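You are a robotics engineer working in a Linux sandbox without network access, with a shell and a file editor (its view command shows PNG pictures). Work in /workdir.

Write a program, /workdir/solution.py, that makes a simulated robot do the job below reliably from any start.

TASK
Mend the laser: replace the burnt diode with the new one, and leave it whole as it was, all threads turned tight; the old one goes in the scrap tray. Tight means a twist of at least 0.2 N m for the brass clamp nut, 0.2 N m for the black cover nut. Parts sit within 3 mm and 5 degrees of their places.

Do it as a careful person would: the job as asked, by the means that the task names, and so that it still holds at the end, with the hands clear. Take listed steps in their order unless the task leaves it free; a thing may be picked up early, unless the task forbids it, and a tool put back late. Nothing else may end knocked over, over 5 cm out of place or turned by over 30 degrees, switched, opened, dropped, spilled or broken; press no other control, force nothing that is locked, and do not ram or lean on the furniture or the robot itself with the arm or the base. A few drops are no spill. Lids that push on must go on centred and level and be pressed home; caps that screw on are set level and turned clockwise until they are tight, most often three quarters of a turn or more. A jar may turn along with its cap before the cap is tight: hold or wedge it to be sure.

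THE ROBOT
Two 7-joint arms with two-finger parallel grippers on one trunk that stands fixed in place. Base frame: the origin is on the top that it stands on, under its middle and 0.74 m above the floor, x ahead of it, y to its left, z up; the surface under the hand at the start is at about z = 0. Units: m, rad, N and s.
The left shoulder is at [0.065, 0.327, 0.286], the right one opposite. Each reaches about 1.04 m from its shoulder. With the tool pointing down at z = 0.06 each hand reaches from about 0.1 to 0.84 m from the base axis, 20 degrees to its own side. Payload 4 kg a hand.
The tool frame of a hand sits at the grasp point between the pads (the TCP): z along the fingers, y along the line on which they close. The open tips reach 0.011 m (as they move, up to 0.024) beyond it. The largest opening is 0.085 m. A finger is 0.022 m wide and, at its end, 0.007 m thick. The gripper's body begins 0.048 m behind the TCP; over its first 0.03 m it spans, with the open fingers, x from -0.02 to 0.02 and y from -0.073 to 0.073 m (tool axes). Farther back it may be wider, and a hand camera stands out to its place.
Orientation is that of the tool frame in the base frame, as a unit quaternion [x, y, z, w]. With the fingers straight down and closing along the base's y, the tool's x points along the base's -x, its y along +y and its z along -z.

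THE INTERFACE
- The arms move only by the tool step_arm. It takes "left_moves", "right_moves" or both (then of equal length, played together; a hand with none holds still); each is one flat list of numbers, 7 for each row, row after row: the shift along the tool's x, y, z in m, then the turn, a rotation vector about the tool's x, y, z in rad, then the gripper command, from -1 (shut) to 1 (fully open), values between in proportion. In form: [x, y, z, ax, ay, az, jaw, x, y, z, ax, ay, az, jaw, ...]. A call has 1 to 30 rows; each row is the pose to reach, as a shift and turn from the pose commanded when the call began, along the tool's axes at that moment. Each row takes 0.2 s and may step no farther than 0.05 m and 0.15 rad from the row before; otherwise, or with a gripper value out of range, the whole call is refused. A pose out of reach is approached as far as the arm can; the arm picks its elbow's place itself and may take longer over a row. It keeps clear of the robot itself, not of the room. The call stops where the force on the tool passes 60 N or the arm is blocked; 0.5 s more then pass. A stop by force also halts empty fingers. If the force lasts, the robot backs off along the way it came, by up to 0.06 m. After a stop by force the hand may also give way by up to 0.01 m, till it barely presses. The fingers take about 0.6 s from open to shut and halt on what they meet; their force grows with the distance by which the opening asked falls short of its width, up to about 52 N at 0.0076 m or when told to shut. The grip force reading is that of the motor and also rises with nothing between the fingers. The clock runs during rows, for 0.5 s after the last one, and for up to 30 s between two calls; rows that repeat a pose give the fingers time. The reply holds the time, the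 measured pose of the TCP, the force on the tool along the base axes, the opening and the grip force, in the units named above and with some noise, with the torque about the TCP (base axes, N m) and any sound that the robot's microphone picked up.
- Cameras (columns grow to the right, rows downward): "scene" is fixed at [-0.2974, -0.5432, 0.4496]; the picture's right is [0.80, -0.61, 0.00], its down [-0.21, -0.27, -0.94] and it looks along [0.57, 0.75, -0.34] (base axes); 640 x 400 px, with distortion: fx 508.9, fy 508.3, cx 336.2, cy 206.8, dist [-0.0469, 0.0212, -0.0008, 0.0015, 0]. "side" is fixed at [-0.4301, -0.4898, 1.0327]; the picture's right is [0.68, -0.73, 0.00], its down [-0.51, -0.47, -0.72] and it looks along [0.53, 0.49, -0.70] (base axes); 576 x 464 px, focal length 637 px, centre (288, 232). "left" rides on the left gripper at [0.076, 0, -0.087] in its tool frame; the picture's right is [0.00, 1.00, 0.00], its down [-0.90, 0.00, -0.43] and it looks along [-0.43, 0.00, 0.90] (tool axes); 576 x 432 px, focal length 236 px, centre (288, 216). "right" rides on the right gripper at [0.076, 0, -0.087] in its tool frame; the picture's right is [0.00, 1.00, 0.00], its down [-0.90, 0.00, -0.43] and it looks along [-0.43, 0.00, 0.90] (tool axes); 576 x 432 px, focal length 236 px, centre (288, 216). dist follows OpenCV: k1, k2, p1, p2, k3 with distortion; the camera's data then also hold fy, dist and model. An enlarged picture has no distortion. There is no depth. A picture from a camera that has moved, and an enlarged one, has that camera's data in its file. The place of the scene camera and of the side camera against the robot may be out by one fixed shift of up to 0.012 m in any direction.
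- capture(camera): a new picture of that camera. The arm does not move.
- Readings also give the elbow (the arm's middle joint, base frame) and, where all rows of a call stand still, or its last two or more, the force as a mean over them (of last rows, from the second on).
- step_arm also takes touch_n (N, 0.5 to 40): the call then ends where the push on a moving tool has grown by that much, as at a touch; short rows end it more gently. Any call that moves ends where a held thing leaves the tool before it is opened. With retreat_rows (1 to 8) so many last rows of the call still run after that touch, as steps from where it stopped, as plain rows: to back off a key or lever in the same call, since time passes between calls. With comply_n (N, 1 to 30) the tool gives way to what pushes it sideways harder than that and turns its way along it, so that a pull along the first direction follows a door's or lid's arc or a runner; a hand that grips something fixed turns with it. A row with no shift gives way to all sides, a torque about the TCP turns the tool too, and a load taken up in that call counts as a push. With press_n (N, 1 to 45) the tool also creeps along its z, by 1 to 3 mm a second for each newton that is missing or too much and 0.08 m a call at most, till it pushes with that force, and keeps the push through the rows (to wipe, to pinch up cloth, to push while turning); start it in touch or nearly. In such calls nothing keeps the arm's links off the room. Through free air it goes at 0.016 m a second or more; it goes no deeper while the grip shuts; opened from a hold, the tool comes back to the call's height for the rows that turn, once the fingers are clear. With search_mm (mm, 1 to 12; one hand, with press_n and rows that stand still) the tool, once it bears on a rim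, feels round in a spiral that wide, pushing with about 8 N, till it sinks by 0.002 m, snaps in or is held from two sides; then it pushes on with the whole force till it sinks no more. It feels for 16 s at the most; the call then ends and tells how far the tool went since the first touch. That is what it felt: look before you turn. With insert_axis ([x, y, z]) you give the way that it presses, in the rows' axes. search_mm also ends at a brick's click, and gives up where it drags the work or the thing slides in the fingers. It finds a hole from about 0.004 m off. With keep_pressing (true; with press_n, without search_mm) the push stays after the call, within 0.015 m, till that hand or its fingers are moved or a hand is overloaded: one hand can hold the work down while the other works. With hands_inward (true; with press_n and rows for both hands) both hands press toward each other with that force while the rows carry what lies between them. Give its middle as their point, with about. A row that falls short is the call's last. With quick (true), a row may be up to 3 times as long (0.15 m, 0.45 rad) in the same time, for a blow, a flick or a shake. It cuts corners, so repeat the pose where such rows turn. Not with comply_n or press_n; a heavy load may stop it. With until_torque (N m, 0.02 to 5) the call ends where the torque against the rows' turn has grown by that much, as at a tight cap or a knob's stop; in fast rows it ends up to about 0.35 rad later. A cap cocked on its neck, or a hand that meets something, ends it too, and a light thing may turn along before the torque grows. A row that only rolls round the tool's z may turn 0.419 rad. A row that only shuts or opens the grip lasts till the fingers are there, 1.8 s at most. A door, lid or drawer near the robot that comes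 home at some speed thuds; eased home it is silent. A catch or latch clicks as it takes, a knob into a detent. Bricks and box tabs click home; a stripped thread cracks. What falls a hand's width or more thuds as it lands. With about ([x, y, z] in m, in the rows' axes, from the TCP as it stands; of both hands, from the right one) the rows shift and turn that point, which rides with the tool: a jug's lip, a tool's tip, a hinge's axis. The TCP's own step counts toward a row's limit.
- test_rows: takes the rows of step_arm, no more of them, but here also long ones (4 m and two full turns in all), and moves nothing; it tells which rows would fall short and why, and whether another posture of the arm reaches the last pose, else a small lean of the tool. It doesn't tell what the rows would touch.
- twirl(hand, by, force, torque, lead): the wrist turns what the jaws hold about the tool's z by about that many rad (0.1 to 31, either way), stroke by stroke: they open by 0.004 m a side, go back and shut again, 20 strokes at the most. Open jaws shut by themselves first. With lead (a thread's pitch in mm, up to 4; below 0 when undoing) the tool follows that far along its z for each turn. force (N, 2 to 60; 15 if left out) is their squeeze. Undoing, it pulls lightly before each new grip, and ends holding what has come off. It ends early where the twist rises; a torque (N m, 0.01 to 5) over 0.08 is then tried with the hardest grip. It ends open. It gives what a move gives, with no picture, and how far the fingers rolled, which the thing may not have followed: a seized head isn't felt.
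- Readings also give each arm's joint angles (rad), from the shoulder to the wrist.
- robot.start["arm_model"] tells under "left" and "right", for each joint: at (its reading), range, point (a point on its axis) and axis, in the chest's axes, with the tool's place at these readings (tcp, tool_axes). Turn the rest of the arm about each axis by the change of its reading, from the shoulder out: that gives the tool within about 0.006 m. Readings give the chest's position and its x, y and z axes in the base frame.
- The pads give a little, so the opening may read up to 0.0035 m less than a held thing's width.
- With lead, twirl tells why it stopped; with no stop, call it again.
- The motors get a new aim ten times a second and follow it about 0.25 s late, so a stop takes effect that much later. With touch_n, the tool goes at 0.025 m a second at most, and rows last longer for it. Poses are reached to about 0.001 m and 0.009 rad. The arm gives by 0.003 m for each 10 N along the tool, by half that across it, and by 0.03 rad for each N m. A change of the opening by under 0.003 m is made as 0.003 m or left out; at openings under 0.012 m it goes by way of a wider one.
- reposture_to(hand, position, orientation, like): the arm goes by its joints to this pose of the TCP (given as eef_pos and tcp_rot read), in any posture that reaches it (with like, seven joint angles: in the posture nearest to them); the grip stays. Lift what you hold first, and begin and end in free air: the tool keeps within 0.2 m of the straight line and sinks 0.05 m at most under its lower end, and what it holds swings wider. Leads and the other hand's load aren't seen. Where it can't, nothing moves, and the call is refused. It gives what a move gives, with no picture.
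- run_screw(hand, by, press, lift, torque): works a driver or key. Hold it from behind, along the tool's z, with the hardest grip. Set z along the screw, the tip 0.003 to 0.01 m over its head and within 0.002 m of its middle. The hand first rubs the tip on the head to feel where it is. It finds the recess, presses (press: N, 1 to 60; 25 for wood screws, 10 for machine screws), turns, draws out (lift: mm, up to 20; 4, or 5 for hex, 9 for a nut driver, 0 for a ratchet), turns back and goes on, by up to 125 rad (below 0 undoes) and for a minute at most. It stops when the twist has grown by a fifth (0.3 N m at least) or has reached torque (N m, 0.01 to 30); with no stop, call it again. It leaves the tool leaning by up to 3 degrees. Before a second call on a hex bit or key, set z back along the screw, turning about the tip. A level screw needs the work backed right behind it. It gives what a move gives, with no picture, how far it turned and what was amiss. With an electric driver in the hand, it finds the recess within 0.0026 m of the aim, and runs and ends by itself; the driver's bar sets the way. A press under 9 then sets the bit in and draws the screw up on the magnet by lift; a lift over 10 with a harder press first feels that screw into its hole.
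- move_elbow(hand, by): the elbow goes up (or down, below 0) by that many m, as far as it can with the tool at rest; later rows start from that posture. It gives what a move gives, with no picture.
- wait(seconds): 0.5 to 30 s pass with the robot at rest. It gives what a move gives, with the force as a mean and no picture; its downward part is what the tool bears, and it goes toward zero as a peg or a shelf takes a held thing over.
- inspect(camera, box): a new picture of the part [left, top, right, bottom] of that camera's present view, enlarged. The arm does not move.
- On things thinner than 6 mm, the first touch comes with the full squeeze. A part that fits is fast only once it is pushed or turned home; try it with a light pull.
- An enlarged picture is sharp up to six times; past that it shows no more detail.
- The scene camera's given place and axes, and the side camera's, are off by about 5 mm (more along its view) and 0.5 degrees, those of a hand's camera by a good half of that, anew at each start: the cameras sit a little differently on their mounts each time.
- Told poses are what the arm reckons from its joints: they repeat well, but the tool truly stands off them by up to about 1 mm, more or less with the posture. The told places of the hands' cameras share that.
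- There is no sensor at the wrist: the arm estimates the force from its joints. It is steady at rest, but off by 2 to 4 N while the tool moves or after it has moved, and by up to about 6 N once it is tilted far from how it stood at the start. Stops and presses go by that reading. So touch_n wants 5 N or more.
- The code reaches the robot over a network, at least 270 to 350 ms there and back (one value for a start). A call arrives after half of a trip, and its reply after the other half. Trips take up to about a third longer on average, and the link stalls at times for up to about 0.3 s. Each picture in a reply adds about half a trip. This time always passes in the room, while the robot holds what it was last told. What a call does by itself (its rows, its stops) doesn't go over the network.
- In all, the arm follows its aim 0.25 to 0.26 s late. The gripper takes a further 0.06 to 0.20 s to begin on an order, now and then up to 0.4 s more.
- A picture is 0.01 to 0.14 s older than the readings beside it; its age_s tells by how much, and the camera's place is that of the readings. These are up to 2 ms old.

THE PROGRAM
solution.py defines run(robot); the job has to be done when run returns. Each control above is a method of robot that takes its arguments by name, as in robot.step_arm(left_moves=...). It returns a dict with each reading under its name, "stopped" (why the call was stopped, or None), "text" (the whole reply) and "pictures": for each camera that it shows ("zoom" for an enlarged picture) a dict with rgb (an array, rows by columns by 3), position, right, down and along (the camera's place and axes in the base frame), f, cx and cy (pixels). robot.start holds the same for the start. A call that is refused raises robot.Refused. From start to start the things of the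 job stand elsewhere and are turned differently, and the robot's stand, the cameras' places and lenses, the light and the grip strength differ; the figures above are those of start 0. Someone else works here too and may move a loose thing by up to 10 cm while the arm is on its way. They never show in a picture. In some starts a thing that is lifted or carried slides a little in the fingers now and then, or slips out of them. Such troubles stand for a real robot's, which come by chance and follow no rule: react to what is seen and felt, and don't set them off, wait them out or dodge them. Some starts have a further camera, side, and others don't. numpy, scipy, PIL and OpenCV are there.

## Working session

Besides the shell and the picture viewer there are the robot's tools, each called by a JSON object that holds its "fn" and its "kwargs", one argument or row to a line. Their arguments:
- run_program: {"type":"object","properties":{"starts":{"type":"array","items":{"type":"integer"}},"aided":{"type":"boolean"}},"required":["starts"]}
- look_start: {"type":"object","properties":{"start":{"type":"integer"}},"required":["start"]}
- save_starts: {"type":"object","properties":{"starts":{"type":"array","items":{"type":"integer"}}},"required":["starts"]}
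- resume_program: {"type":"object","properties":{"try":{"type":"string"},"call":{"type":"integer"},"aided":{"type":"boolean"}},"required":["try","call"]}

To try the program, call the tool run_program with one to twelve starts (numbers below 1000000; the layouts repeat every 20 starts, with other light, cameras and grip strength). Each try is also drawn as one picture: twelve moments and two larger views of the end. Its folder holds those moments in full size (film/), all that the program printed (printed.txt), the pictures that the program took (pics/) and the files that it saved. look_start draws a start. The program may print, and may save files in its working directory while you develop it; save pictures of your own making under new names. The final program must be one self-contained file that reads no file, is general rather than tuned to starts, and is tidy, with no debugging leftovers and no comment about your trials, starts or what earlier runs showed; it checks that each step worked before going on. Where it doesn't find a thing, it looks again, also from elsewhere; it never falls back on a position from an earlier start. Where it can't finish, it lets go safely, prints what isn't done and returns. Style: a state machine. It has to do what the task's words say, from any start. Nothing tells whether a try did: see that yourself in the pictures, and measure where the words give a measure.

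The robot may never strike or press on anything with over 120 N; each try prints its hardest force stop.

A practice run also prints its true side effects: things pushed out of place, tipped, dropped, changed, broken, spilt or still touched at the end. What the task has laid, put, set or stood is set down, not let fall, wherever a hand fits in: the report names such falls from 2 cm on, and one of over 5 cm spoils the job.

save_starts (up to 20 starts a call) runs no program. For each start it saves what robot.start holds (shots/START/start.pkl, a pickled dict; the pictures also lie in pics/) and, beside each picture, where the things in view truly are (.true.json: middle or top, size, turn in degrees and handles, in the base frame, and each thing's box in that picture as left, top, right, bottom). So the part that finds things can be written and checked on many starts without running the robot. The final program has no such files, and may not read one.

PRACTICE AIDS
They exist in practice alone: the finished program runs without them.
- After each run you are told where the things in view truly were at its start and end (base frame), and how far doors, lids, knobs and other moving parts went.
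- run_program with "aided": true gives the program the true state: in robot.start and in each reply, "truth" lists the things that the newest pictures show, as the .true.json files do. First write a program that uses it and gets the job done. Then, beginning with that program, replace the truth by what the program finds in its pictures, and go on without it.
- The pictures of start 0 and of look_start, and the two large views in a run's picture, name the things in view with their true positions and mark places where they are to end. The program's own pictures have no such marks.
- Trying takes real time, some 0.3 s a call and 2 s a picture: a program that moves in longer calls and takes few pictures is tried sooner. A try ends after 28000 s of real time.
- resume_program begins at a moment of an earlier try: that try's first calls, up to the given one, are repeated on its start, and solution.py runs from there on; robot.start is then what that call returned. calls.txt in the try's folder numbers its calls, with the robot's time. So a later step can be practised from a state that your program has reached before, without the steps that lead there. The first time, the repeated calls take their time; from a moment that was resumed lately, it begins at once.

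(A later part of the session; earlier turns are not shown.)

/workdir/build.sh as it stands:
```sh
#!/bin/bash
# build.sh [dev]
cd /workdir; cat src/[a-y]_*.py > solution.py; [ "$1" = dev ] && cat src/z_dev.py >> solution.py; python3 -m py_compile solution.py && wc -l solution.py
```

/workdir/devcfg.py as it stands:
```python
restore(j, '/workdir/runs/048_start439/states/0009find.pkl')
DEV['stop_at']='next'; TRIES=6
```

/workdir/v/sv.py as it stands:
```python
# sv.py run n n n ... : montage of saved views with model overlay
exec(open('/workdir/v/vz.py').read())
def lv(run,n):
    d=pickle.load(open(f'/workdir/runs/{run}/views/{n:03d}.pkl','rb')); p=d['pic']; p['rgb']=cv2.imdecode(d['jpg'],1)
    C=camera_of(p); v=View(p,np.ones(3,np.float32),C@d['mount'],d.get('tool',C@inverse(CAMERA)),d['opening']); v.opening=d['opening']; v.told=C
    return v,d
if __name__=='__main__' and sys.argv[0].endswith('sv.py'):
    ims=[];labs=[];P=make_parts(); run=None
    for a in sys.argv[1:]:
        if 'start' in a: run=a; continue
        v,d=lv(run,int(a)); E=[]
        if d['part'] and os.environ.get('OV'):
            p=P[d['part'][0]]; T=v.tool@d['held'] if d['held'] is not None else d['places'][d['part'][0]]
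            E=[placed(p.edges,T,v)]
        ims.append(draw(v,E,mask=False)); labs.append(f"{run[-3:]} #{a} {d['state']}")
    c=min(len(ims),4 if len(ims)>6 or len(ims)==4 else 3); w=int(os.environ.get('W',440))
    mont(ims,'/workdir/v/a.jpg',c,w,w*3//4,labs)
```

```bash
cd /workdir; cut -c1-230 runs/049_start439/log.txt | head -60
```

```text
[0 0] FIND red cover at (300.0,-200.2,300.0|y-89.7 t179.8) w 0.0505
[7 424]   locate#[2] red cover (280.6,-250.2,57.3|y67.8 t89.0) up [-1.   -0.07  0.02] mid [ 301.6 -198.8   58.3] max 0.94 1.7s truth [0.301, -0.197, 0.066] -22.0 90
[13 437]   locate#[6, 7] red cover (280.6,-249.4,65.8|y68.1 t90.0) up [-1.  -0.1 -0. ] mid [ 301.3 -197.9   65.8] max 0.92 3.9s truth [0.301, -0.197, 0.066] -22.0 90
[13 437] GRASP red cover at (301.8,-198.9,197.4|y-10.0 t179.7) w 0.0505
[13 437]   standing (280.6,-249.4,66.0|y68.1 t90.0) moved [0.0028 0.0068 0.163 ] [0.79, 0.79]
[14 437]   grip (321.9,-146.3,80.3|y-111.9 t145.0) lean -35 w 0.05 o 0.0590 mountable False put 0.28 0.2s
[18 451]   see#8 red cover (280.9,-249.0,66.0|y68.2 t90.1)  [0.91] truth [0.301, -0.197, 0.066] -22.0 90
[18 451]   standing (280.6,-249.3,65.8|y68.1 t90.0) moved [-0.2945 -0.3047 -0.2134] [0.83, 0.83]
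[22 458] LIFT red cover at (322.1,-146.3,80.7|y-111.9 t145.1) w 0.0508
[23 460]     stop row 9 the held thing left the tool; the commanded pose is no [0.3225, -0.1461, 0.1133] w 0.0087 [-2.3, -3.2, -0.2] [0.37, -0.16, 0.09]
[23 460] PRINT lift: the red cover is not in the fingers
[25 464] FIND red cover at (322.4,-146.1,165.5|y-111.9 t145.3) w 0.0
[32 467]   locate#[10] red cover (264.1,-251.3,57.3|y-116.2 t90.5) up [ 1.    0.01 -0.01] mid [ 288.6 -201.5   56.8] max 0.99 1.8s truth [0.289, -0.2, 0.058] -26.0 90
[38 479]   locate#[14, 15] red cover (263.9,-250.2,57.7|y-116.1 t90.0) up [1. 0. 0.] mid [ 288.4 -200.4   57.7] max 0.91 4.0s truth [0.289, -0.2, 0.058] -26.0 90
[38 479] GRASP red cover at (288.9,-201.6,190.8|y-9.9 t179.8) w 0.0
[38 479]   standing (263.9,-250.2,58.2|y63.9 t90.0) moved [0.0037 0.0005 0.5127] [0.81, 0.81]
[39 479]   grip (312.9,-150.5,72.6|y-116.1 t145.0) lean -35 w 0.05 o 0.0590 mountable False put 0.28 0.2s
[43 495]   see#16 red cover (264.4,-250.1,58.6|y63.9 t90.2)  [0.91] truth [0.289, -0.2, 0.058] -26.0 90
[43 495]   standing (264.0,-250.3,58.3|y63.8 t90.0) moved [-0.3805 -0.1585 -0.2394] [0.85, 0.85]
[47 501] LIFT red cover at (313.0,-150.4,72.8|y-116.2 t145.2) w 0.0499
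[48 504] PARK red cover at (313.1,-150.1,113.1|y-116.2 t145.5) w 0.0499
[52 513]   held#17 red cover change(-1.9,0.1,-3.0|y-0.2 t0.9) vs nominal(-0.1,-86.6,40.6|y89.8 t56.1) [1.0] w 0.0499
[60 524]   sink -0.8 lateral [0.3 0.2] [1.1, 0.0, -0.7] 
[62 527]   set_down (325.0,-360.0,0.0|y-90.0 t0.0) True sure False tool (324.4,-401.6,134.3|y-89.9 t125.1) place (325.2,-359.8,0.5|y89.9 t0.7) q [-0.949, 0.745, -0.086, 1.955, -0.525, 1.293, 2.812]
[62 527] FIND red cover at (324.4,-401.6,134.3|y-89.9 t125.1) w 0.0595
[69 531]   locate#[19] red cover (325.1,-358.3,0.6|y-90.0 t0.4) up [-0.01  0.    1.  ] mid [ 325.1 -358.7   56.1] max 1.0 1.8s truth [0.325, -0.358, 0.056] 0.0 0
[75 544]   locate#[23, 24] red cover (324.9,-358.5,0.5|y-90.0 t0.1) up [ 0. -0.  1.] mid [ 325.  -358.5   56. ] max 1.0 4.1s truth [0.325, -0.358, 0.056] 0.0 0
[75 544] GRASP red cover at (325.3,-358.6,186.6|y-9.9 t179.9) w 0.0595
[75 544]   standing (325.2,-358.4,0.0|y90.0 t0.0) moved [ 0.2233  0.1633 -0.5314] [0.98]
[76 544]   grip (325.2,-358.4,116.0|y-0.0 t180.0) lean -0 w 0.014 o 0.0300 mountable True put 0.00 0.0s
[80 553]   see#25 red cover (325.6,-358.5,0.0|y90.0 t0.2)  [1.0] truth [0.325, -0.358, 0.056] 0.0 0
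[80 553]   standing (325.2,-358.4,0.0|y90.0 t0.0) moved [-0.3421  0.128  -0.0083] [0.99]
[84 559] LIFT red cover at (325.5,-358.6,115.8|y0.1 t179.5) w 0.0139
[85 562] PARK red cover at (324.8,-358.1,156.2|y-0.0 t179.5) w 0.0139
[89 570]   held#26 red cover change(0.1,-0.1,0.7|y-0.0 t0.8) vs nominal(0.1,0.7,0.7|y-0.0 t0.8) [0.96] w 0.0139
[96 579]   sink 0.4 lateral [0.  0.2] [0.6, -1.0, -6.0] 
[98 582]   set_down (325.0,-330.0,0.0|y-90.0 t0.0) True sure True tool (324.8,-331.0,150.2|y-90.1 t179.8) place (324.9,-329.8,0.6|y-0.1 t0.8) q [-2.271, -0.312, -1.984, 2.274, -0.41, 0.782, 2.136]
[98 582] CHECK red cover at (324.8,-331.0,150.2|y-90.1 t179.8) w 0.0304
[99 582]   see#27 red cover (324.6,-330.5,0.2|y-0.1 t0.8)  [1.0] truth [0.325, -0.33, 0.056] -90.0 0
[99 582] NEXT red cover at (324.8,-331.0,150.2|y-90.1 t179.8) w 0.0304
[100 585] PRINT the laser is mended
[100 585] PRINT time 584.7 calls 100 pics 27 cpu 28
```

```bash
cd /workdir; rm devcfg.py; ./build.sh dev; awk 'length>120{print FILENAME": "FNR}' src/[a-y]_*.py; time OMP_NUM_THREADS=1 python3 v/t32.py 2 '041*' '039*' '038*' '036*' '035*' | cut -c1-150; time OMP_NUM_THREADS=1 python3 v/t32.py 1 '041*' '039*' '038*' | cut -c1-150
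```

```text
2027 solution.py
Counter({'none': 42, 'good': 19, 'MISS': 2})
good 038_start21 [67, 68] old True d0 0.000 d 0.0003 tilt 0 low 0.000 share 0.99
MISS 039_start409 [63, 64] old False d0 0.020
MISS 039_start409 [65, 66] old False d0 0.035
good 039_start409 [74, 75] old True d0 0.001 d 0.0006 tilt 1 low 0.028 share 0.98
good 041_start410 [33, 34] old False d0 0.013 d 0.0009 tilt 155 low 0.001 share 0.74
good 041_start410 [77, 78] old False d0 0.013 d 0.0009 tilt 155 low 0.001 share 0.83
good 041_start410 [145, 146] old False d0 0.013 d 0.0004 tilt 155 low 0.000 share 0.83
good 041_start410 [195, 196] old False d0 0.009 d 0.0003 tilt 155 low 0.001 share 0.87
good 041_start410 [197, 198] old False d0 0.008 d 0.0003 tilt 155 low 0.000 share 0.74
good 041_start410 [221, 222] old False d0 0.016 d 0.0022 tilt 155 low -0.002 share 0.79
good 041_start410 [253, 254] old False d0 0.013 d 0.0003 tilt 155 low 0.000 share 0.85
good 041_start410 [293, 294] old False d0 0.015 d 0.0005 tilt 155 low 0.000 share 0.77
good 041_start410 [303, 304] old False d0 0.008 d 0.0004 tilt 155 low 0.001 share 0.91
good 041_start410 [365, 366] old False d0 0.014 d 0.0006 tilt 155 low 0.000 share 0.82
good 041_start410 [411, 412] old False d0 0.008 d 0.0006 tilt 155 low 0.001 share 0.87
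good 041_start410 [415, 416] old False d0 0.009 d 0.0005 tilt 155 low 0.000 share 0.77
good 041_start410 [425, 426] old False d0 0.011 d 0.0002 tilt 155 low 0.000 share 0.78
good 041_start410 [475, 476] old False d0 0.014 d 0.0003 tilt 155 low 0.001 share 0.84
good 041_start410 [525, 526] old False d0 0.008 d 0.0007 tilt 155 low 0.001 share 0.91
good 041_start410 [535, 536] old False d0 0.013 d 0.0004 tilt 155 low 0.000 share 0.78
good 041_start422 [79, 80] old True d0 0.002 d 0.0021 tilt 0 low -0.001 share 0.99
Counter({'none': 204, 'good': 84, 'FALSE': 72, 'MISS': 3})
good 038_start21 [63] old True d0 0.001 d 0.0009 tilt 0 low -0.001 share 1.00
MISS 039_start409 [59] old True d0 0.020
MISS 039_start409 [60] old True d0 0.035
MISS 039_start409 [62] old False d0 0.023
good 039_start409 [70] old True d0 0.001 d 0.0014 tilt 1 low 0.028 share 0.99
good 041_start410 [29] old True d0 0.013 d 0.0030 tilt 154 low 0.002 share 0.94
FALSE 041_start410 [30] old False d0 9.000 d 9.0000 tilt 1 low 0.012 share 0.80
good 041_start410 [36] old False d0 0.022 d 0.0036 tilt 157 low 0.003 share 0.83
good 041_start410 [39] old False d0 0.021 d 0.0036 tilt 157 low 0.003 share 0.81
FALSE 041_start410 [40] old False d0 9.000 d 9.0000 tilt 25 low -0.021 share 0.69
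FALSE 041_start410 [42] old True d0 0.170 d 0.1698 tilt 0 low 0.012 share 0.73
FALSE 041_start410 [44] old True d0 0.130 d 0.1298 tilt 0 low 0.012 share 0.74
good 041_start410 [55] old False d0 0.032 d 0.0027 tilt 155 low 0.003 share 0.88
FALSE 041_start410 [60] old True d0 0.170 d 0.1703 tilt 3 low 0.008 share 0.75
good 041_start410 [63] old False d0 0.027 d 0.0014 tilt 155 low 0.001 share 0.95
FALSE 041_start410 [70] old False d0 9.000 d 9.0000 tilt 0 low 0.000 share 0.71
good 041_start410 [73] old False d0 0.020 d 0.0020 tilt 155 low 0.002 share 0.90
good 041_start410 [74] old True d0 0.013 d 0.0020 tilt 155 low 0.002 share 0.95
FALSE 041_start410 [81] old True d0 0.154 d 0.1519 tilt 2 low 0.022 share 0.76
good 041_start410 [83] old True d0 0.006 d 0.0027 tilt 155 low 0.003 share 0.88
good 041_start410 [88] old False d0 0.012 d 0.0065 tilt 159 low -0.007 share 0.76
FALSE 041_start410 [89] old False d0 0.018 d 0.0095 tilt 24 low -0.008 share 0.88
FALSE 041_start410 [92] old False d0 0.029 d 0.0059 tilt 25 low -0.015 share 0.77
FALSE 041_start410 [94] old True d0 0.123 d 0.1225 tilt 5 low 0.009 share 0.74
good 041_start410 [95] old False d0 0.012 d 0.0017 tilt 155 low 0.002 share 0.91
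good 041_start410 [96] old False d0 0.017 d 0.0014 tilt 155 low 0.002 share 0.93
FALSE 041_start410 [97] old False d0 0.129 d 0.1234 tilt 3 low 0.008 share 0.76
good 041_start410 [103] old True d0 0.015 d 0.0042 tilt 158 low -0.002 share 0.74
good 041_start410 [104] old True d0 0.015 d 0.0090 tilt 157 low -0.007 share 0.80
good 041_start410 [109] old False d0 0.012 d 0.0021 tilt 154 low 0.001 share 0.83
FALSE 041_start410 [110] old True d0 0.142 d 0.1418 tilt 2 low 0.018 share 0.74
FALSE 041_start410 [112] old False d0 0.018 d 0.0026 tilt 27 low -0.016 share 0.89
FALSE 041_start410 [119] old True d0 0.186 d 0.1856 tilt 2 low 0.020 share 0.74
good 041_start410 [122] old False d0 0.030 d 0.0021 tilt 155 low 0.001 share 0.90
FALSE 041_start410 [126] old True d0 0.331 d 0.3401 tilt 51 low -0.020 share 0.71
FALSE 041_start410 [130] old False d0 0.308 d 0.3375 tilt 146 low 0.003 share 0.76
FALSE 041_start410 [136] old True d0 9.000 d 9.0000 tilt 90 low 0.006 share 0.70
good 041_start410 [143] old True d0 0.013 d 0.0017 tilt 155 low 0.001 share 0.86
FALSE 041_start410 [144] old False d0 9.000 d 9.0000 tilt 54 low -0.023 share 0.70
FALSE 041_start410 [148] old False d0 0.187 d 0.2022 tilt 90 low 0.004 share 0.68
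good 041_start410 [150] old False d0 0.021 d 0.0038 tilt 157 low 0.003 share 0.80
good 041_start410 [152] old False d0 0.023 d 0.0039 tilt 157 low 0.003 share 0.81
FALSE 041_start410 [156] old False d0 9.000 d 9.0000 tilt 27 low -0.024 share 0.71
good 041_start410 [163] old False d0 0.032 d 0.0022 tilt 155 low 0.002 share 0.90
FALSE 041_start410 [170] old True d0 0.170 d 0.1716 tilt 1 low 0.006 share 0.74
good 041_start410 [173] old False d0 0.022 d 0.0014 tilt 155 low 0.001 share 0.97
FALSE 041_start410 [180] old False d0 9.000 d 9.0000 tilt 0 low 0.000 share 0.71
good 041_start410 [183] old False d0 0.022 d 0.0021 tilt 154 low 0.002 share 0.81
FALSE 041_start410 [185] old False d0 0.021 d 0.0096 tilt 25 low -0.018 share 0.69
FALSE 041_start410 [189] old True d0 0.119 d 0.1178 tilt 1 low 0.019 share 0.72
good 041_start410 [190] old True d0 0.009 d 0.0017 tilt 155 low 0.001 share 0.83
good 041_start410 [192] old True d0 0.008 d 0.0023 tilt 155 low 0.002 share 0.87
FALSE 041_start410 [200] old False d0 0.016 d 0.0015 tilt 23 low -0.015 share 0.89
FALSE 041_start410 [206] old True d0 0.123 d 0.1232 tilt 3 low 0.007 share 0.76
good 041_start410 [207] old False d0 0.012 d 0.0013 tilt 155 low 0.002 share 0.90
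FALSE 041_start410 [208] old True d0 0.012 d 0.0085 tilt 26 low -0.012 share 0.84
FALSE 041_start410 [209] old True d0 0.126 d 0.1260 tilt 1 low 0.002 share 0.77
good 041_start410 [210] old False d0 0.014 d 0.0014 tilt 155 low 0.002 share 0.91
good 041_start410 [217] old True d0 0.016 d 0.0068 tilt 155 low -0.007 share 0.81
good 041_start410 [218] old False d0 0.033 d 0.0060 tilt 154 low 0.004 share 0.86
FALSE 041_start410 [219] old False d0 0.038 d 0.0174 tilt 4 low -0.006 share 0.76
good 041_start410 [226] old True d0 0.013 d 0.0032 tilt 153 low 0.001 share 0.80
good 041_start410 [233] old False d0 0.035 d 0.0022 tilt 155 low 0.001 share 0.90
good 041_start410 [251] old True d0 0.013 d 0.0034 tilt 154 low 0.002 share 0.84
FALSE 041_start410 [256] old False d0 0.187 d 0.2024 tilt 90 low 0.004 share 0.69
good 041_start410 [258] old False d0 0.022 d 0.0031 tilt 157 low 0.002 share 0.82
good 041_start410 [259] old False d0 0.021 d 0.0034 tilt 157 low 0.002 share 0.82
FALSE 041_start410 [262] old True d0 0.169 d 0.1692 tilt 4 low 0.013 share 0.71
FALSE 041_start410 [263] old False d0 9.000 d 9.0000 tilt 27 low -0.024 share 0.71
good 041_start410 [273] old False d0 0.032 d 0.0023 tilt 155 low 0.002 share 0.89
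FALSE 041_start410 [278] old False d0 0.171 d 0.1738 tilt 30 low -0.010 share 0.72
good 041_start410 [281] old False d0 0.031 d 0.0014 tilt 155 low 0.001 share 0.93
FALSE 041_start410 [286] old False d0 9.000 d 9.0000 tilt 0 low 0.000 share 0.69
good 041_start410 [289] old True d0 0.015 d 0.0018 tilt 154 low 0.002 share 0.90
good 041_start410 [290] old True d0 0.014 d 0.0098 tilt 154 low -0.009 share 0.81
FALSE 041_start410 [297] old True d0 0.155 d 0.1537 tilt 0 low 0.020 share 0.72
good 041_start410 [298] old True d0 0.008 d 0.0024 tilt 155 low 0.002 share 0.88
FALSE 041_start410 [299] old True d0 0.117 d 0.1172 tilt 0 low 0.020 share 0.72
FALSE 041_start410 [308] old False d0 0.012 d 0.0016 tilt 23 low -0.015 share 0.89
good 041_start410 [309] old True d0 0.014 d 0.0066 tilt 159 low -0.007 share 0.79
FALSE 041_start410 [311] old True d0 0.152 d 0.1516 tilt 1 low 0.019 share 0.77
FALSE 041_start410 [316] old True d0 0.123 d 0.1248 tilt 1 low 0.006 share 0.76
good 041_start410 [317] old False d0 0.012 d 0.0013 tilt 155 low 0.001 share 0.91
FALSE 041_start410 [318] old True d0 0.012 d 0.0084 tilt 26 low -0.012 share 0.85
FALSE 041_start410 [319] old False d0 0.129 d 0.1220 tilt 6 low 0.009 share 0.76
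good 041_start410 [320] old False d0 0.010 d 0.0012 tilt 155 low 0.001 share 0.92
good 041_start410 [325] old True d0 0.016 d 0.0063 tilt 155 low -0.005 share 0.82
good 041_start410 [326] old False d0 0.036 d 0.0056 tilt 155 low 0.003 share 0.87
good 041_start410 [327] old True d0 0.015 d 0.0069 tilt 155 low -0.006 share 0.83
good 041_start410 [332] old False d0 0.014 d 0.0015 tilt 155 low 0.001 share 0.80
good 041_start410 [333] old False d0 0.016 d 0.0015 tilt 155 low 0.001 share 0.78
good 041_start410 [338] old False d0 0.035 d 0.0021 tilt 155 low 0.001 share 0.91
good 041_start410 [340] old False d0 0.027 d 0.0020 tilt 155 low 0.001 share 0.89
FALSE 041_start410 [342] old True d0 0.331 d 0.3403 tilt 51 low -0.018 share 0.72
FALSE 041_start410 [351] old False d0 0.290 d 0.3177 tilt 30 low -0.024 share 0.78
good 041_start410 [361] old True d0 0.014 d 0.0041 tilt 154 low 0.003 share 0.86
FALSE 041_start410 [362] old False d0 9.000 d 9.0000 tilt 0 low 0.012 share 0.79
FALSE 041_start410 [368] old False d0 0.187 d 0.2023 tilt 90 low 0.004 share 0.68
good 041_start410 [369] old False d0 0.022 d 0.0034 tilt 157 low 0.002 share 0.82
good 041_start410 [371] old False d0 0.021 d 0.0037 tilt 157 low 0.003 share 0.82
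FALSE 041_start410 [382] old True d0 0.186 d 0.1924 tilt 93 low -0.007 share 0.70
good 041_start410 [383] old False d0 0.032 d 0.0026 tilt 155 low 0.003 share 0.89
FALSE 041_start410 [390] old False d0 0.171 d 0.1737 tilt 25 low -0.012 share 0.70
good 041_start410 [393] old False d0 0.028 d 0.0013 tilt 155 low 0.001 share 0.96
FALSE 041_start410 [398] old False d0 9.000 d 9.0000 tilt 0 low 0.000 share 0.70
good 041_start410 [401] old False d0 0.021 d 0.0095 tilt 154 low -0.008 share 0.76
good 041_start410 [403] old False d0 0.021 d 0.0086 tilt 154 low -0.007 share 0.79
good 041_start410 [407] old True d0 0.008 d 0.0015 tilt 155 low 0.001 share 0.84
FALSE 041_start410 [409] old True d0 0.119 d 0.1173 tilt 0 low 0.020 share 0.72
good 041_start410 [410] old True d0 0.009 d 0.0026 tilt 155 low 0.003 share 0.88
FALSE 041_start410 [418] old False d0 0.016 d 0.0056 tilt 25 low -0.015 share 0.77
FALSE 041_start410 [419] old True d0 0.152 d 0.1519 tilt 0 low 0.020 share 0.77
FALSE 041_start410 [421] old False d0 0.025 d 0.0084 tilt 25 low -0.009 share 0.86
good 041_start410 [422] old True d0 0.011 d 0.0065 tilt 159 low -0.007 share 0.80
FALSE 041_start410 [428] old True d0 0.122 d 0.1208 tilt 0 low 0.017 share 0.76
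good 041_start410 [429] old True d0 0.012 d 0.0050 tilt 154 low -0.004 share 0.75
FALSE 041_start410 [430] old True d0 0.012 d 0.0085 tilt 26 low -0.012 share 0.89
FALSE 041_start410 [431] old False d0 0.129 d 0.1229 tilt 4 low 0.008 share 0.76
good 041_start410 [437] old True d0 0.016 d 0.0064 tilt 155 low -0.006 share 0.80
good 041_start410 [438] old False d0 0.036 d 0.0059 tilt 154 low 0.003 share 0.84
good 041_start410 [439] old True d0 0.016 d 0.0054 tilt 155 low 0.003 share 0.86
good 041_start410 [443] old False d0 0.011 d 0.0077 tilt 154 low -0.006 share 0.76
FALSE 041_start410 [444] old True d0 0.142 d 0.1415 tilt 3 low 0.018 share 0.75
good 041_start410 [446] old False d0 0.019 d 0.0021 tilt 154 low 0.001 share 0.75
FALSE 041_start410 [451] old True d0 0.186 d 0.1860 tilt 1 low 0.018 share 0.76
good 041_start410 [452] old False d0 0.032 d 0.0020 tilt 155 low 0.001 share 0.92
good 041_start410 [454] old False d0 0.026 d 0.0020 tilt 155 low 0.001 share 0.90
FALSE 041_start410 [458] old True d0 0.331 d 0.3404 tilt 52 low -0.020 share 0.65
FALSE 041_start410 [460] old False d0 0.306 d 0.3315 tilt 0 low 0.001 share 0.68
good 041_start410 [473] old True d0 0.014 d 0.0020 tilt 154 low 0.001 share 0.86
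good 041_start410 [478] old False d0 0.022 d 0.0034 tilt 157 low 0.002 share 0.83
FALSE 041_start410 [479] old False d0 0.154 d 0.1588 tilt 89 low 0.003 share 0.71
good 041_start410 [481] old False d0 0.021 d 0.0035 tilt 157 low 0.002 share 0.81
FALSE 041_start410 [484] old True d0 0.170 d 0.1702 tilt 0 low 0.012 share 0.72
good 041_start410 [495] old False d0 0.032 d 0.0022 tilt 155 low 0.002 share 0.88
FALSE 041_start410 [500] old True d0 0.171 d 0.1708 tilt 3 low 0.008 share 0.76
good 041_start410 [503] old False d0 0.028 d 0.0013 tilt 155 low 0.001 share 0.95
FALSE 041_start410 [510] old False d0 9.000 d 9.0000 tilt 0 low 0.000 share 0.69
good 041_start410 [513] old False d0 0.016 d 0.0021 tilt 154 low 0.002 share 0.84
good 041_start410 [520] old False d0 0.016 d 0.0011 tilt 155 low 0.001 share 0.83
FALSE 041_start410 [521] old True d0 0.118 d 0.1174 tilt 0 low 0.021 share 0.72
good 041_start410 [522] old True d0 0.008 d 0.0022 tilt 155 low 0.002 share 0.88
FALSE 041_start410 [528] old False d0 0.016 d 0.0019 tilt 23 low -0.015 share 0.89
FALSE 041_start410 [529] old True d0 0.151 d 0.1517 tilt 1 low 0.019 share 0.76
good 041_start410 [531] old True d0 0.013 d 0.0067 tilt 159 low -0.007 share 0.79
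FALSE 041_start410 [532] old False d0 0.025 d 0.0085 tilt 25 low -0.009 share 0.86
FALSE 041_start410 [538] old True d0 0.123 d 0.1233 tilt 3 low 0.007 share 0.76
good 041_start410 [539] old False d0 0.012 d 0.0014 tilt 155 low 0.002 share 0.90
FALSE 041_start410 [540] old True d0 0.012 d 0.0085 tilt 26 low -0.012 share 0.88
FALSE 041_start410 [541] old False d0 0.129 d 0.1227 tilt 4 low 0.008 share 0.74
good 041_start410 [542] old False d0 0.010 d 0.0015 tilt 155 low 0.002 share 0.92
good 041_start410 [547] old True d0 0.016 d 0.0067 tilt 155 low -0.006 share 0.81
good 041_start410 [548] old False d0 0.036 d 0.0060 tilt 155 low -0.005 share 0.82
good 041_start410 [549] old False d0 0.012 d 0.0053 tilt 155 low 0.003 share 0.85
FALSE 041_start410 [554] old False d0 0.013 d 0.0022 tilt 27 low -0.016 share 0.89
good 041_start410 [555] old False d0 0.015 d 0.0033 tilt 154 low 0.001 share 0.84
good 041_start410 [562] old False d0 0.035 d 0.0020 tilt 155 low 0.001 share 0.91
FALSE 041_start410 [564] old True d0 0.331 d 0.3404 tilt 51 low -0.020 share 0.73
good 041_start422 [75] old True d0 0.002 d 0.0022 tilt 0 low -0.001 share 1.00
real	2m37.045s
user	4m54.967s
sys	0m7.004s

real	6m15.257s
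user	11m45.166s
sys	0m22.432s
```

```bash
cd /workdir; sed -n 1,94p src/a_geom.py; sed -n 166,290p src/b_shapes.py; sed -n 125,172p src/d_arm.py; python3 -m pyflakes --version 2>&1 | head -1
```

```text
"""Replace the laser's burnt diode.

The right arm does the work, guided by its hand camera. Lengths are in m and
angles in rad; a pose is a 4 x 4 matrix in the base frame unless said otherwise.
"""
import copy
import functools
import itertools
import re
from collections import namedtuple
from enum import Enum

import cv2
import numpy as np
from scipy import fft
from scipy.spatial.transform import Rotation

DEG = np.pi / 180


# ---------------------------------------------------------------- geometry

def pose(shift=(0, 0, 0), turn=(0, 0, 0)):
    """The pose with this origin and this rotation vector."""
    result = np.eye(4)
    result[:3, :3] = cv2.Rodrigues(np.array(turn, float))[0]
    result[:3, 3] = shift
    return result


def level(x, y, z, yaw=0.0):
    return pose((x, y, z), (0, 0, yaw))


def downward(x, y, z, yaw=0.0, lean=0.0):
    """A tool pose with the fingers down. At yaw 0 the camera is on the -x side;
    a lean lifts the camera."""
    return level(x, y, z, yaw) @ pose(turn=(0, np.pi + lean, 0))


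def lean_of(tool):
    return np.arcsin(tool[2, 0])


def upright(tool, most=27 * DEG):
    """A tool pose with its lean cut down to an angle."""
    return tool @ pose(turn=(0, np.clip(lean_of(tool), -most, most) - lean_of(tool), 0))


def inverse(frame):
    result = np.eye(4)
    result[:3, :3] = frame[:3, :3].T
    result[:3, 3] = -frame[:3, :3].T @ frame[:3, 3]
    return result


def carry(frame, points):
    return np.asarray(points, float) @ frame[:3, :3].T + frame[:3, 3]


def shifted(frame, x=0.0, y=0.0, z=0.0):
    return pose((x, y, z)) @ frame


def at_height(frame, z):
    return shifted(frame, z=z - frame[2, 3])


def turn_of(frame):
    return Rotation.from_matrix(frame[:3, :3]).as_rotvec()


def yaw_of(frame):
    """The heading of a frame, taken from its y axis."""
    return np.arctan2(-frame[0, 1], frame[1, 1])


def tilt_of(frame):
    return np.arccos(np.clip(frame[2, 2], -1, 1))


def wrap(angle, period=2 * np.pi):
    return (angle + period / 2) % period - period / 2


def gap(a, b):
    """Distance and angle between two poses."""
    return np.linalg.norm(a[:3, 3] - b[:3, 3]), np.linalg.norm(turn_of(inverse(a) @ b))


def blend(start, end, share, spin=0.0):
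    """The pose that share of the way; `spin` of its turn is made about the vertical."""
    rest = turn_of(inverse(level(0, 0, 0, spin) @ start) @ end)
    result = level(0, 0, 0, spin * share) @ start @ pose(turn=rest * share)

    def handle_pinches(self):
        return [(self.place, inverse(self.place) @ spin @ level(0, 0, 0.075), self.width) for spin in self.spins()]


class Tray(Part):
    floor = 0.004
    blocks = ([box(0.055, 0.045, floor)] + [box(0.003, 0.045, 0.025, x=x) for x in (-0.052, 0.052)]
              + [box(0.055, 0.003, 0.025, y=y) for y in (-0.042, 0.042)])
    outline = rectangle(0.11, 0.09, 0.025, corner=0.014, step=0.003)
    face = outline[:, :3]


class Nut(Part):
    """A knurled disc on a boss."""
    drums = ((0.0128, 0.005, 0.015), (0.0065, 0.0, 0.005))
    blocks = [drum(radius, top, foot=foot) for radius, foot, top in drums]
    face = blocks[0]
    period, freedom = 0, (1, 1, 0)
    attitudes = [(0, tilt * DEG, 0) for tilt in (0, 90, 180, 35, 62, 120, 150)]
    upsets = {2: {0: 0, 25: 1, 58: 1.8, 66: 3.2, 90: 2.5, 106: 3, 112: 5.6, 180: 5}}
    grip, width, opening, lift = downward(0, 0, 0.0285), 0.0256, 0.035, 0.012

    def edges(self, eye):
        towards, slant = np.arctan2(eye[1], eye[0]), np.hypot(eye[0], eye[1]) / np.linalg.norm(eye)
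        edges = [circle(0.0033, 0.015 * (eye[2] > 0))] if slant < 0.95 else []
        for radius, foot, top in self.drums:
            for z, inner in ((foot, eye[2] < foot), (top, eye[2] > top)):
                edges.append(circle(radius - 0.0003 * inner, z + 0.0004 * (not inner) * np.sign(foot + top - 2 * z),
                                    count=round(radius * 1600), around=towards, span=1.3))
                if inner:
                    edges.append(circle(radius, z, count=round(radius * 2200), around=towards + np.pi, span=1.55))
            if slant > 0.6:
                for x, y in flanks(radius, eye):
                    edges.append(line((x, y, foot + 0.001), (x, y, top - 0.001), 0.0008))
        edges = np.vstack(edges)
        sight = edges[:, None, :3] + np.arange(0.001, 0.03, 0.001)[:, None] * eye / np.linalg.norm(eye)
        out, z = np.hypot(sight[..., 0], sight[..., 1]), sight[..., 2]
        hidden = [(out < radius - 0.0004) & (foot + 0.0004 < z) & (z < top - 0.0004)
                  for radius, foot, top in self.drums]
        return edges[~np.any(hidden, axis=(0, 2))]

    def usual_grips(self):
        return [(level(*self.place[:3, 3], yaw * DEG), self.grip) for yaw in (-90, -135, -45, 180, -10, 90)]

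    def pinches(self):
        pinches = [(spin, level(0, 0, 0.01), self.width) for spin in self.spins()]
        if abs(self.place[2, 2]) < 0.3:
            pinches += [(self.place, pose(self.middle, (way * np.pi / 2, 0, 0)), 0.015) for way in (1, -1)]
        return pinches

    def can_mount(self, held):
        return held[2, 2] < -np.cos(4.5 * DEG) and abs(carry(held, (0, 0, 0.01))[0]) < 0.002


class Bar(Part):
    """The clamp bar, alike on both faces; its origin is under the hole for the stud."""
    pin = -0.0231
    blocks = (box(0.034, 0.0078, 0.009, x=0.003),)
    face = blocks[0]
    period = 2 * np.pi
    attitudes = [(roll * DEG, pitch * DEG, 0) for roll, pitch in (
        (0, 0), (90, 0), (40, 0), (-40, 0), (0, 22), (0, -22), (0, 45), (0, -45))]
    upsets = {0: {0: 3.6, 90: 0, 180: 3.6}, 1: {0: 2.5, 38: 3, 45: 1.4, 90: 0, 135: 1.4, 142: 3, 180: 2.5}}
    grip, width, opening, lift, proud = downward(-0.01, 0, 0.026), 0.0157, 0.023, 0.021, 0.0042

    def edges(self, eye):
        if eye[2] < 0.0045:
            flip = pose((0, 0, 0.009), (np.pi, 0, 0))
            return moved(flip, self.edges(carry(flip, eye) + (0, 0, 1e-9)))
        side, slant = np.sign(eye[1]) * 0.0075, abs(eye[1] / eye[2])
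        rails = [(-side, 0.0087), (side, 0.0087)] + [(side, 0.0003)] * int(slant > 0.45)
        edges = [line((start, y, z), (end, y, z), 0.0012)
                 for start, end in ((0.007, 0.036), (-0.017, -0.007)) for y, z in rails[int(slant > 6):]]
        if slant > 0.45:
            y = side * np.sign(0.037 - eye[0])
            edges += [line((x, y, 0.001), (x, y, 0.008), 0.0008) for x, y in ((0.0372, y), (-0.031, 0))]
        if slant < 2.5:
            z = 0.0088 * (eye[0] < 0.037)
            edges += [circle(0.0079, 0.0083, x=self.pin, count=6, around=way * np.pi / 2, span=0.3) for way in (1, -1)]
            edges += [circle(0.0078, 0.0007 if eye[0] < self.pin else 0.0087, x=self.pin, around=np.pi, span=1.19),
                      line((0.0372, -0.006, z), (0.0372, 0.006, z), 0.0008),
                      circle(0.0036, 0.0083), circle(0.0031, 0.0083, x=self.pin)]
        return np.vstack(edges)

    def pinches(self):
        roll, width = (0, self.width) if abs(self.place[2, 1]) < abs(self.place[2, 2]) else (np.pi / 2, 0.009)
        pinches = [(pose((x, 0, 0.0045), (roll, 0, 0)), width) for x in (-0.023, -0.01, 0.003, 0.017, 0.03)]
        pinches.append((level(*self.middle, np.pi / 2), 0.068))
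        return [(self.place, frame @ turn, width) for frame, width in pinches for turn in (np.eye(4), HALF_TURN)]

    def can_mount(self, held):
        return held[2, 2] < -0.98 and abs(held[1, 1]) > 0.98 and abs(inverse(held)[0, 3] + 0.01) < 0.007


class Diode(Part):
    """Its red end lies at +y."""
    along = pose(turn=(-np.pi / 2, 0, 0))
    blocks = (carry(along, drum(0.0081, 0.025, foot=-0.025)),)
    face = carry(along, drum(0.007, 0.025, foot=0.018))
    period, freedom = 2 * np.pi, (1, 0, 1)
    attitudes = [(pitch * DEG, 0, 0) for pitch in (0, 90, 22, -22, 50, -50, -90)]
    upsets = {1: {0: 2.5, 30: 3, 90: 0, 150: 3, 180: 2.5}}
    grip = downward(0, 0, 0, -90 * DEG, 25 * DEG) @ pose((0.0045, 0, -0.021))
    width, opening, lift, proud = 0.0156, 0.024, 0.012, 0.0022

    def edges(self, eye):
        eye = carry(inverse(self.along), eye)
        towards = np.arctan2(eye[1], eye[0])
        edges = [line((x, y, start), (x, y, end), step) for x, y in flanks(0.008, eye)
                 for start, end, step in ((-0.0232, -0.0186, 0.0007), (-0.018, 0.0165, 0.002), (0.019, 0.024, 0.0005))]
        for z, radius, count in ((0.025, 0.0074, 16), (0.0182, 0.0078, 14), (-0.0184, 0.008, 14),
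                                 (-0.0234, 0.008, 8), (-0.025, 0.0073, 8)):
            beyond = abs(z) > 0.024 and eye[2] / z > 1
            edges.append(circle(radius, z, count=count, around=towards + np.pi * beyond, span=1.1))
        return moved(self.along, np.vstack(edges))

    def patch(self, eye, ys=(0.0198, 0.0215, 0.0232)):
        x, y, _ = carry(inverse(self.along), eye)
        arcs = [circle(0.0078, z, count=5, around=np.arctan2(y, x), span=0.6) for z in ys]
        return carry(self.along, np.vstack(arcs)[:, :3])

    def usual_grips(self):
        return [(self.place, self.grip)]

    def roll(self, angle, rise=0.0, rate=0.4, **options):
        """Turn the tool clockwise about its axis as seen from above. Gives the angle turned."""
        count = int(abs(angle) / rate) + 1
        start, before = self.aim, yaw_of(self.tool)
        wrist = self.wrist
        self.play([start @ pose((0, 0, -rise * share), (0, 0, angle * share))
                   for share in np.arange(1, count + 1) / count], **options)
        rough = wrist - self.wrist if self.stopped else angle
        return rough + wrap(before - yaw_of(self.tool) - rough)

    def roll_range(self, target):
        """How far the tool can roll either way at a pose, and still rise from there."""
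        limits = []
        for way in (-1, 1):
            angles = way * np.arange(0, ROLL_LIMIT + way * self.wrist, 0.22)[:29]
            count = self.rows_in_reach([target @ pose((0, 0, -0.035 * (row % 2)), (0, 0, angle))
                                        for row, angle in enumerate(angles)])
            limits.append(angles[-1] if count == len(angles) else angles[max(count - 2, 0)])
        return limits

    def steady_twist(self):
        """The twist about the vertical, as a mean of several readings at rest."""
        twists = []
        for _ in range(4):
            self.play([self.aim])
            twists.append(self.twist)
        return np.mean(twists)

    def look(self, point=None, radius=0.0):
        """A picture, enlarged to show `radius` around a point if one is given."""
        if point is not None:
            local = carry(inverse(self.tool @ CAMERA @ self.mount), point)
            half = max(FOCAL * radius / max(local[2], 0.02), 36) * PICTURE / PICTURE[1]
            if half[1] < PICTURE[1] / 2:
                middle = np.clip(FOCAL * local[:2] / local[2] + PICTURE / 2, half, PICTURE - half)
                box = [int(round(value)) for value in (*(middle - half), *(middle + half))]
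                return self.view(self.robot.inspect(camera=self.side, box=box)["pictures"]["zoom"])
        return self.view(self.robot.capture(camera=self.side)["pictures"][self.side])

    def view(self, picture):
        """A picture with the camera's errors taken out."""
        if self.gains is None:
            self.gains = white_balance(np.asarray(picture["rgb"], np.float32))
        camera = camera_of(picture)
        tool = camera @ inverse(CAMERA)
        self.offsets.append(carry(inverse(tool), self.tool[:3, 3]) * (1, 1, 0))
        tool = tool @ pose(np.median(self.offsets, axis=0))
        return View(picture, self.gains, camera @ self.mount, tool, self.opening)
python3.13: No module named pyflakes
```

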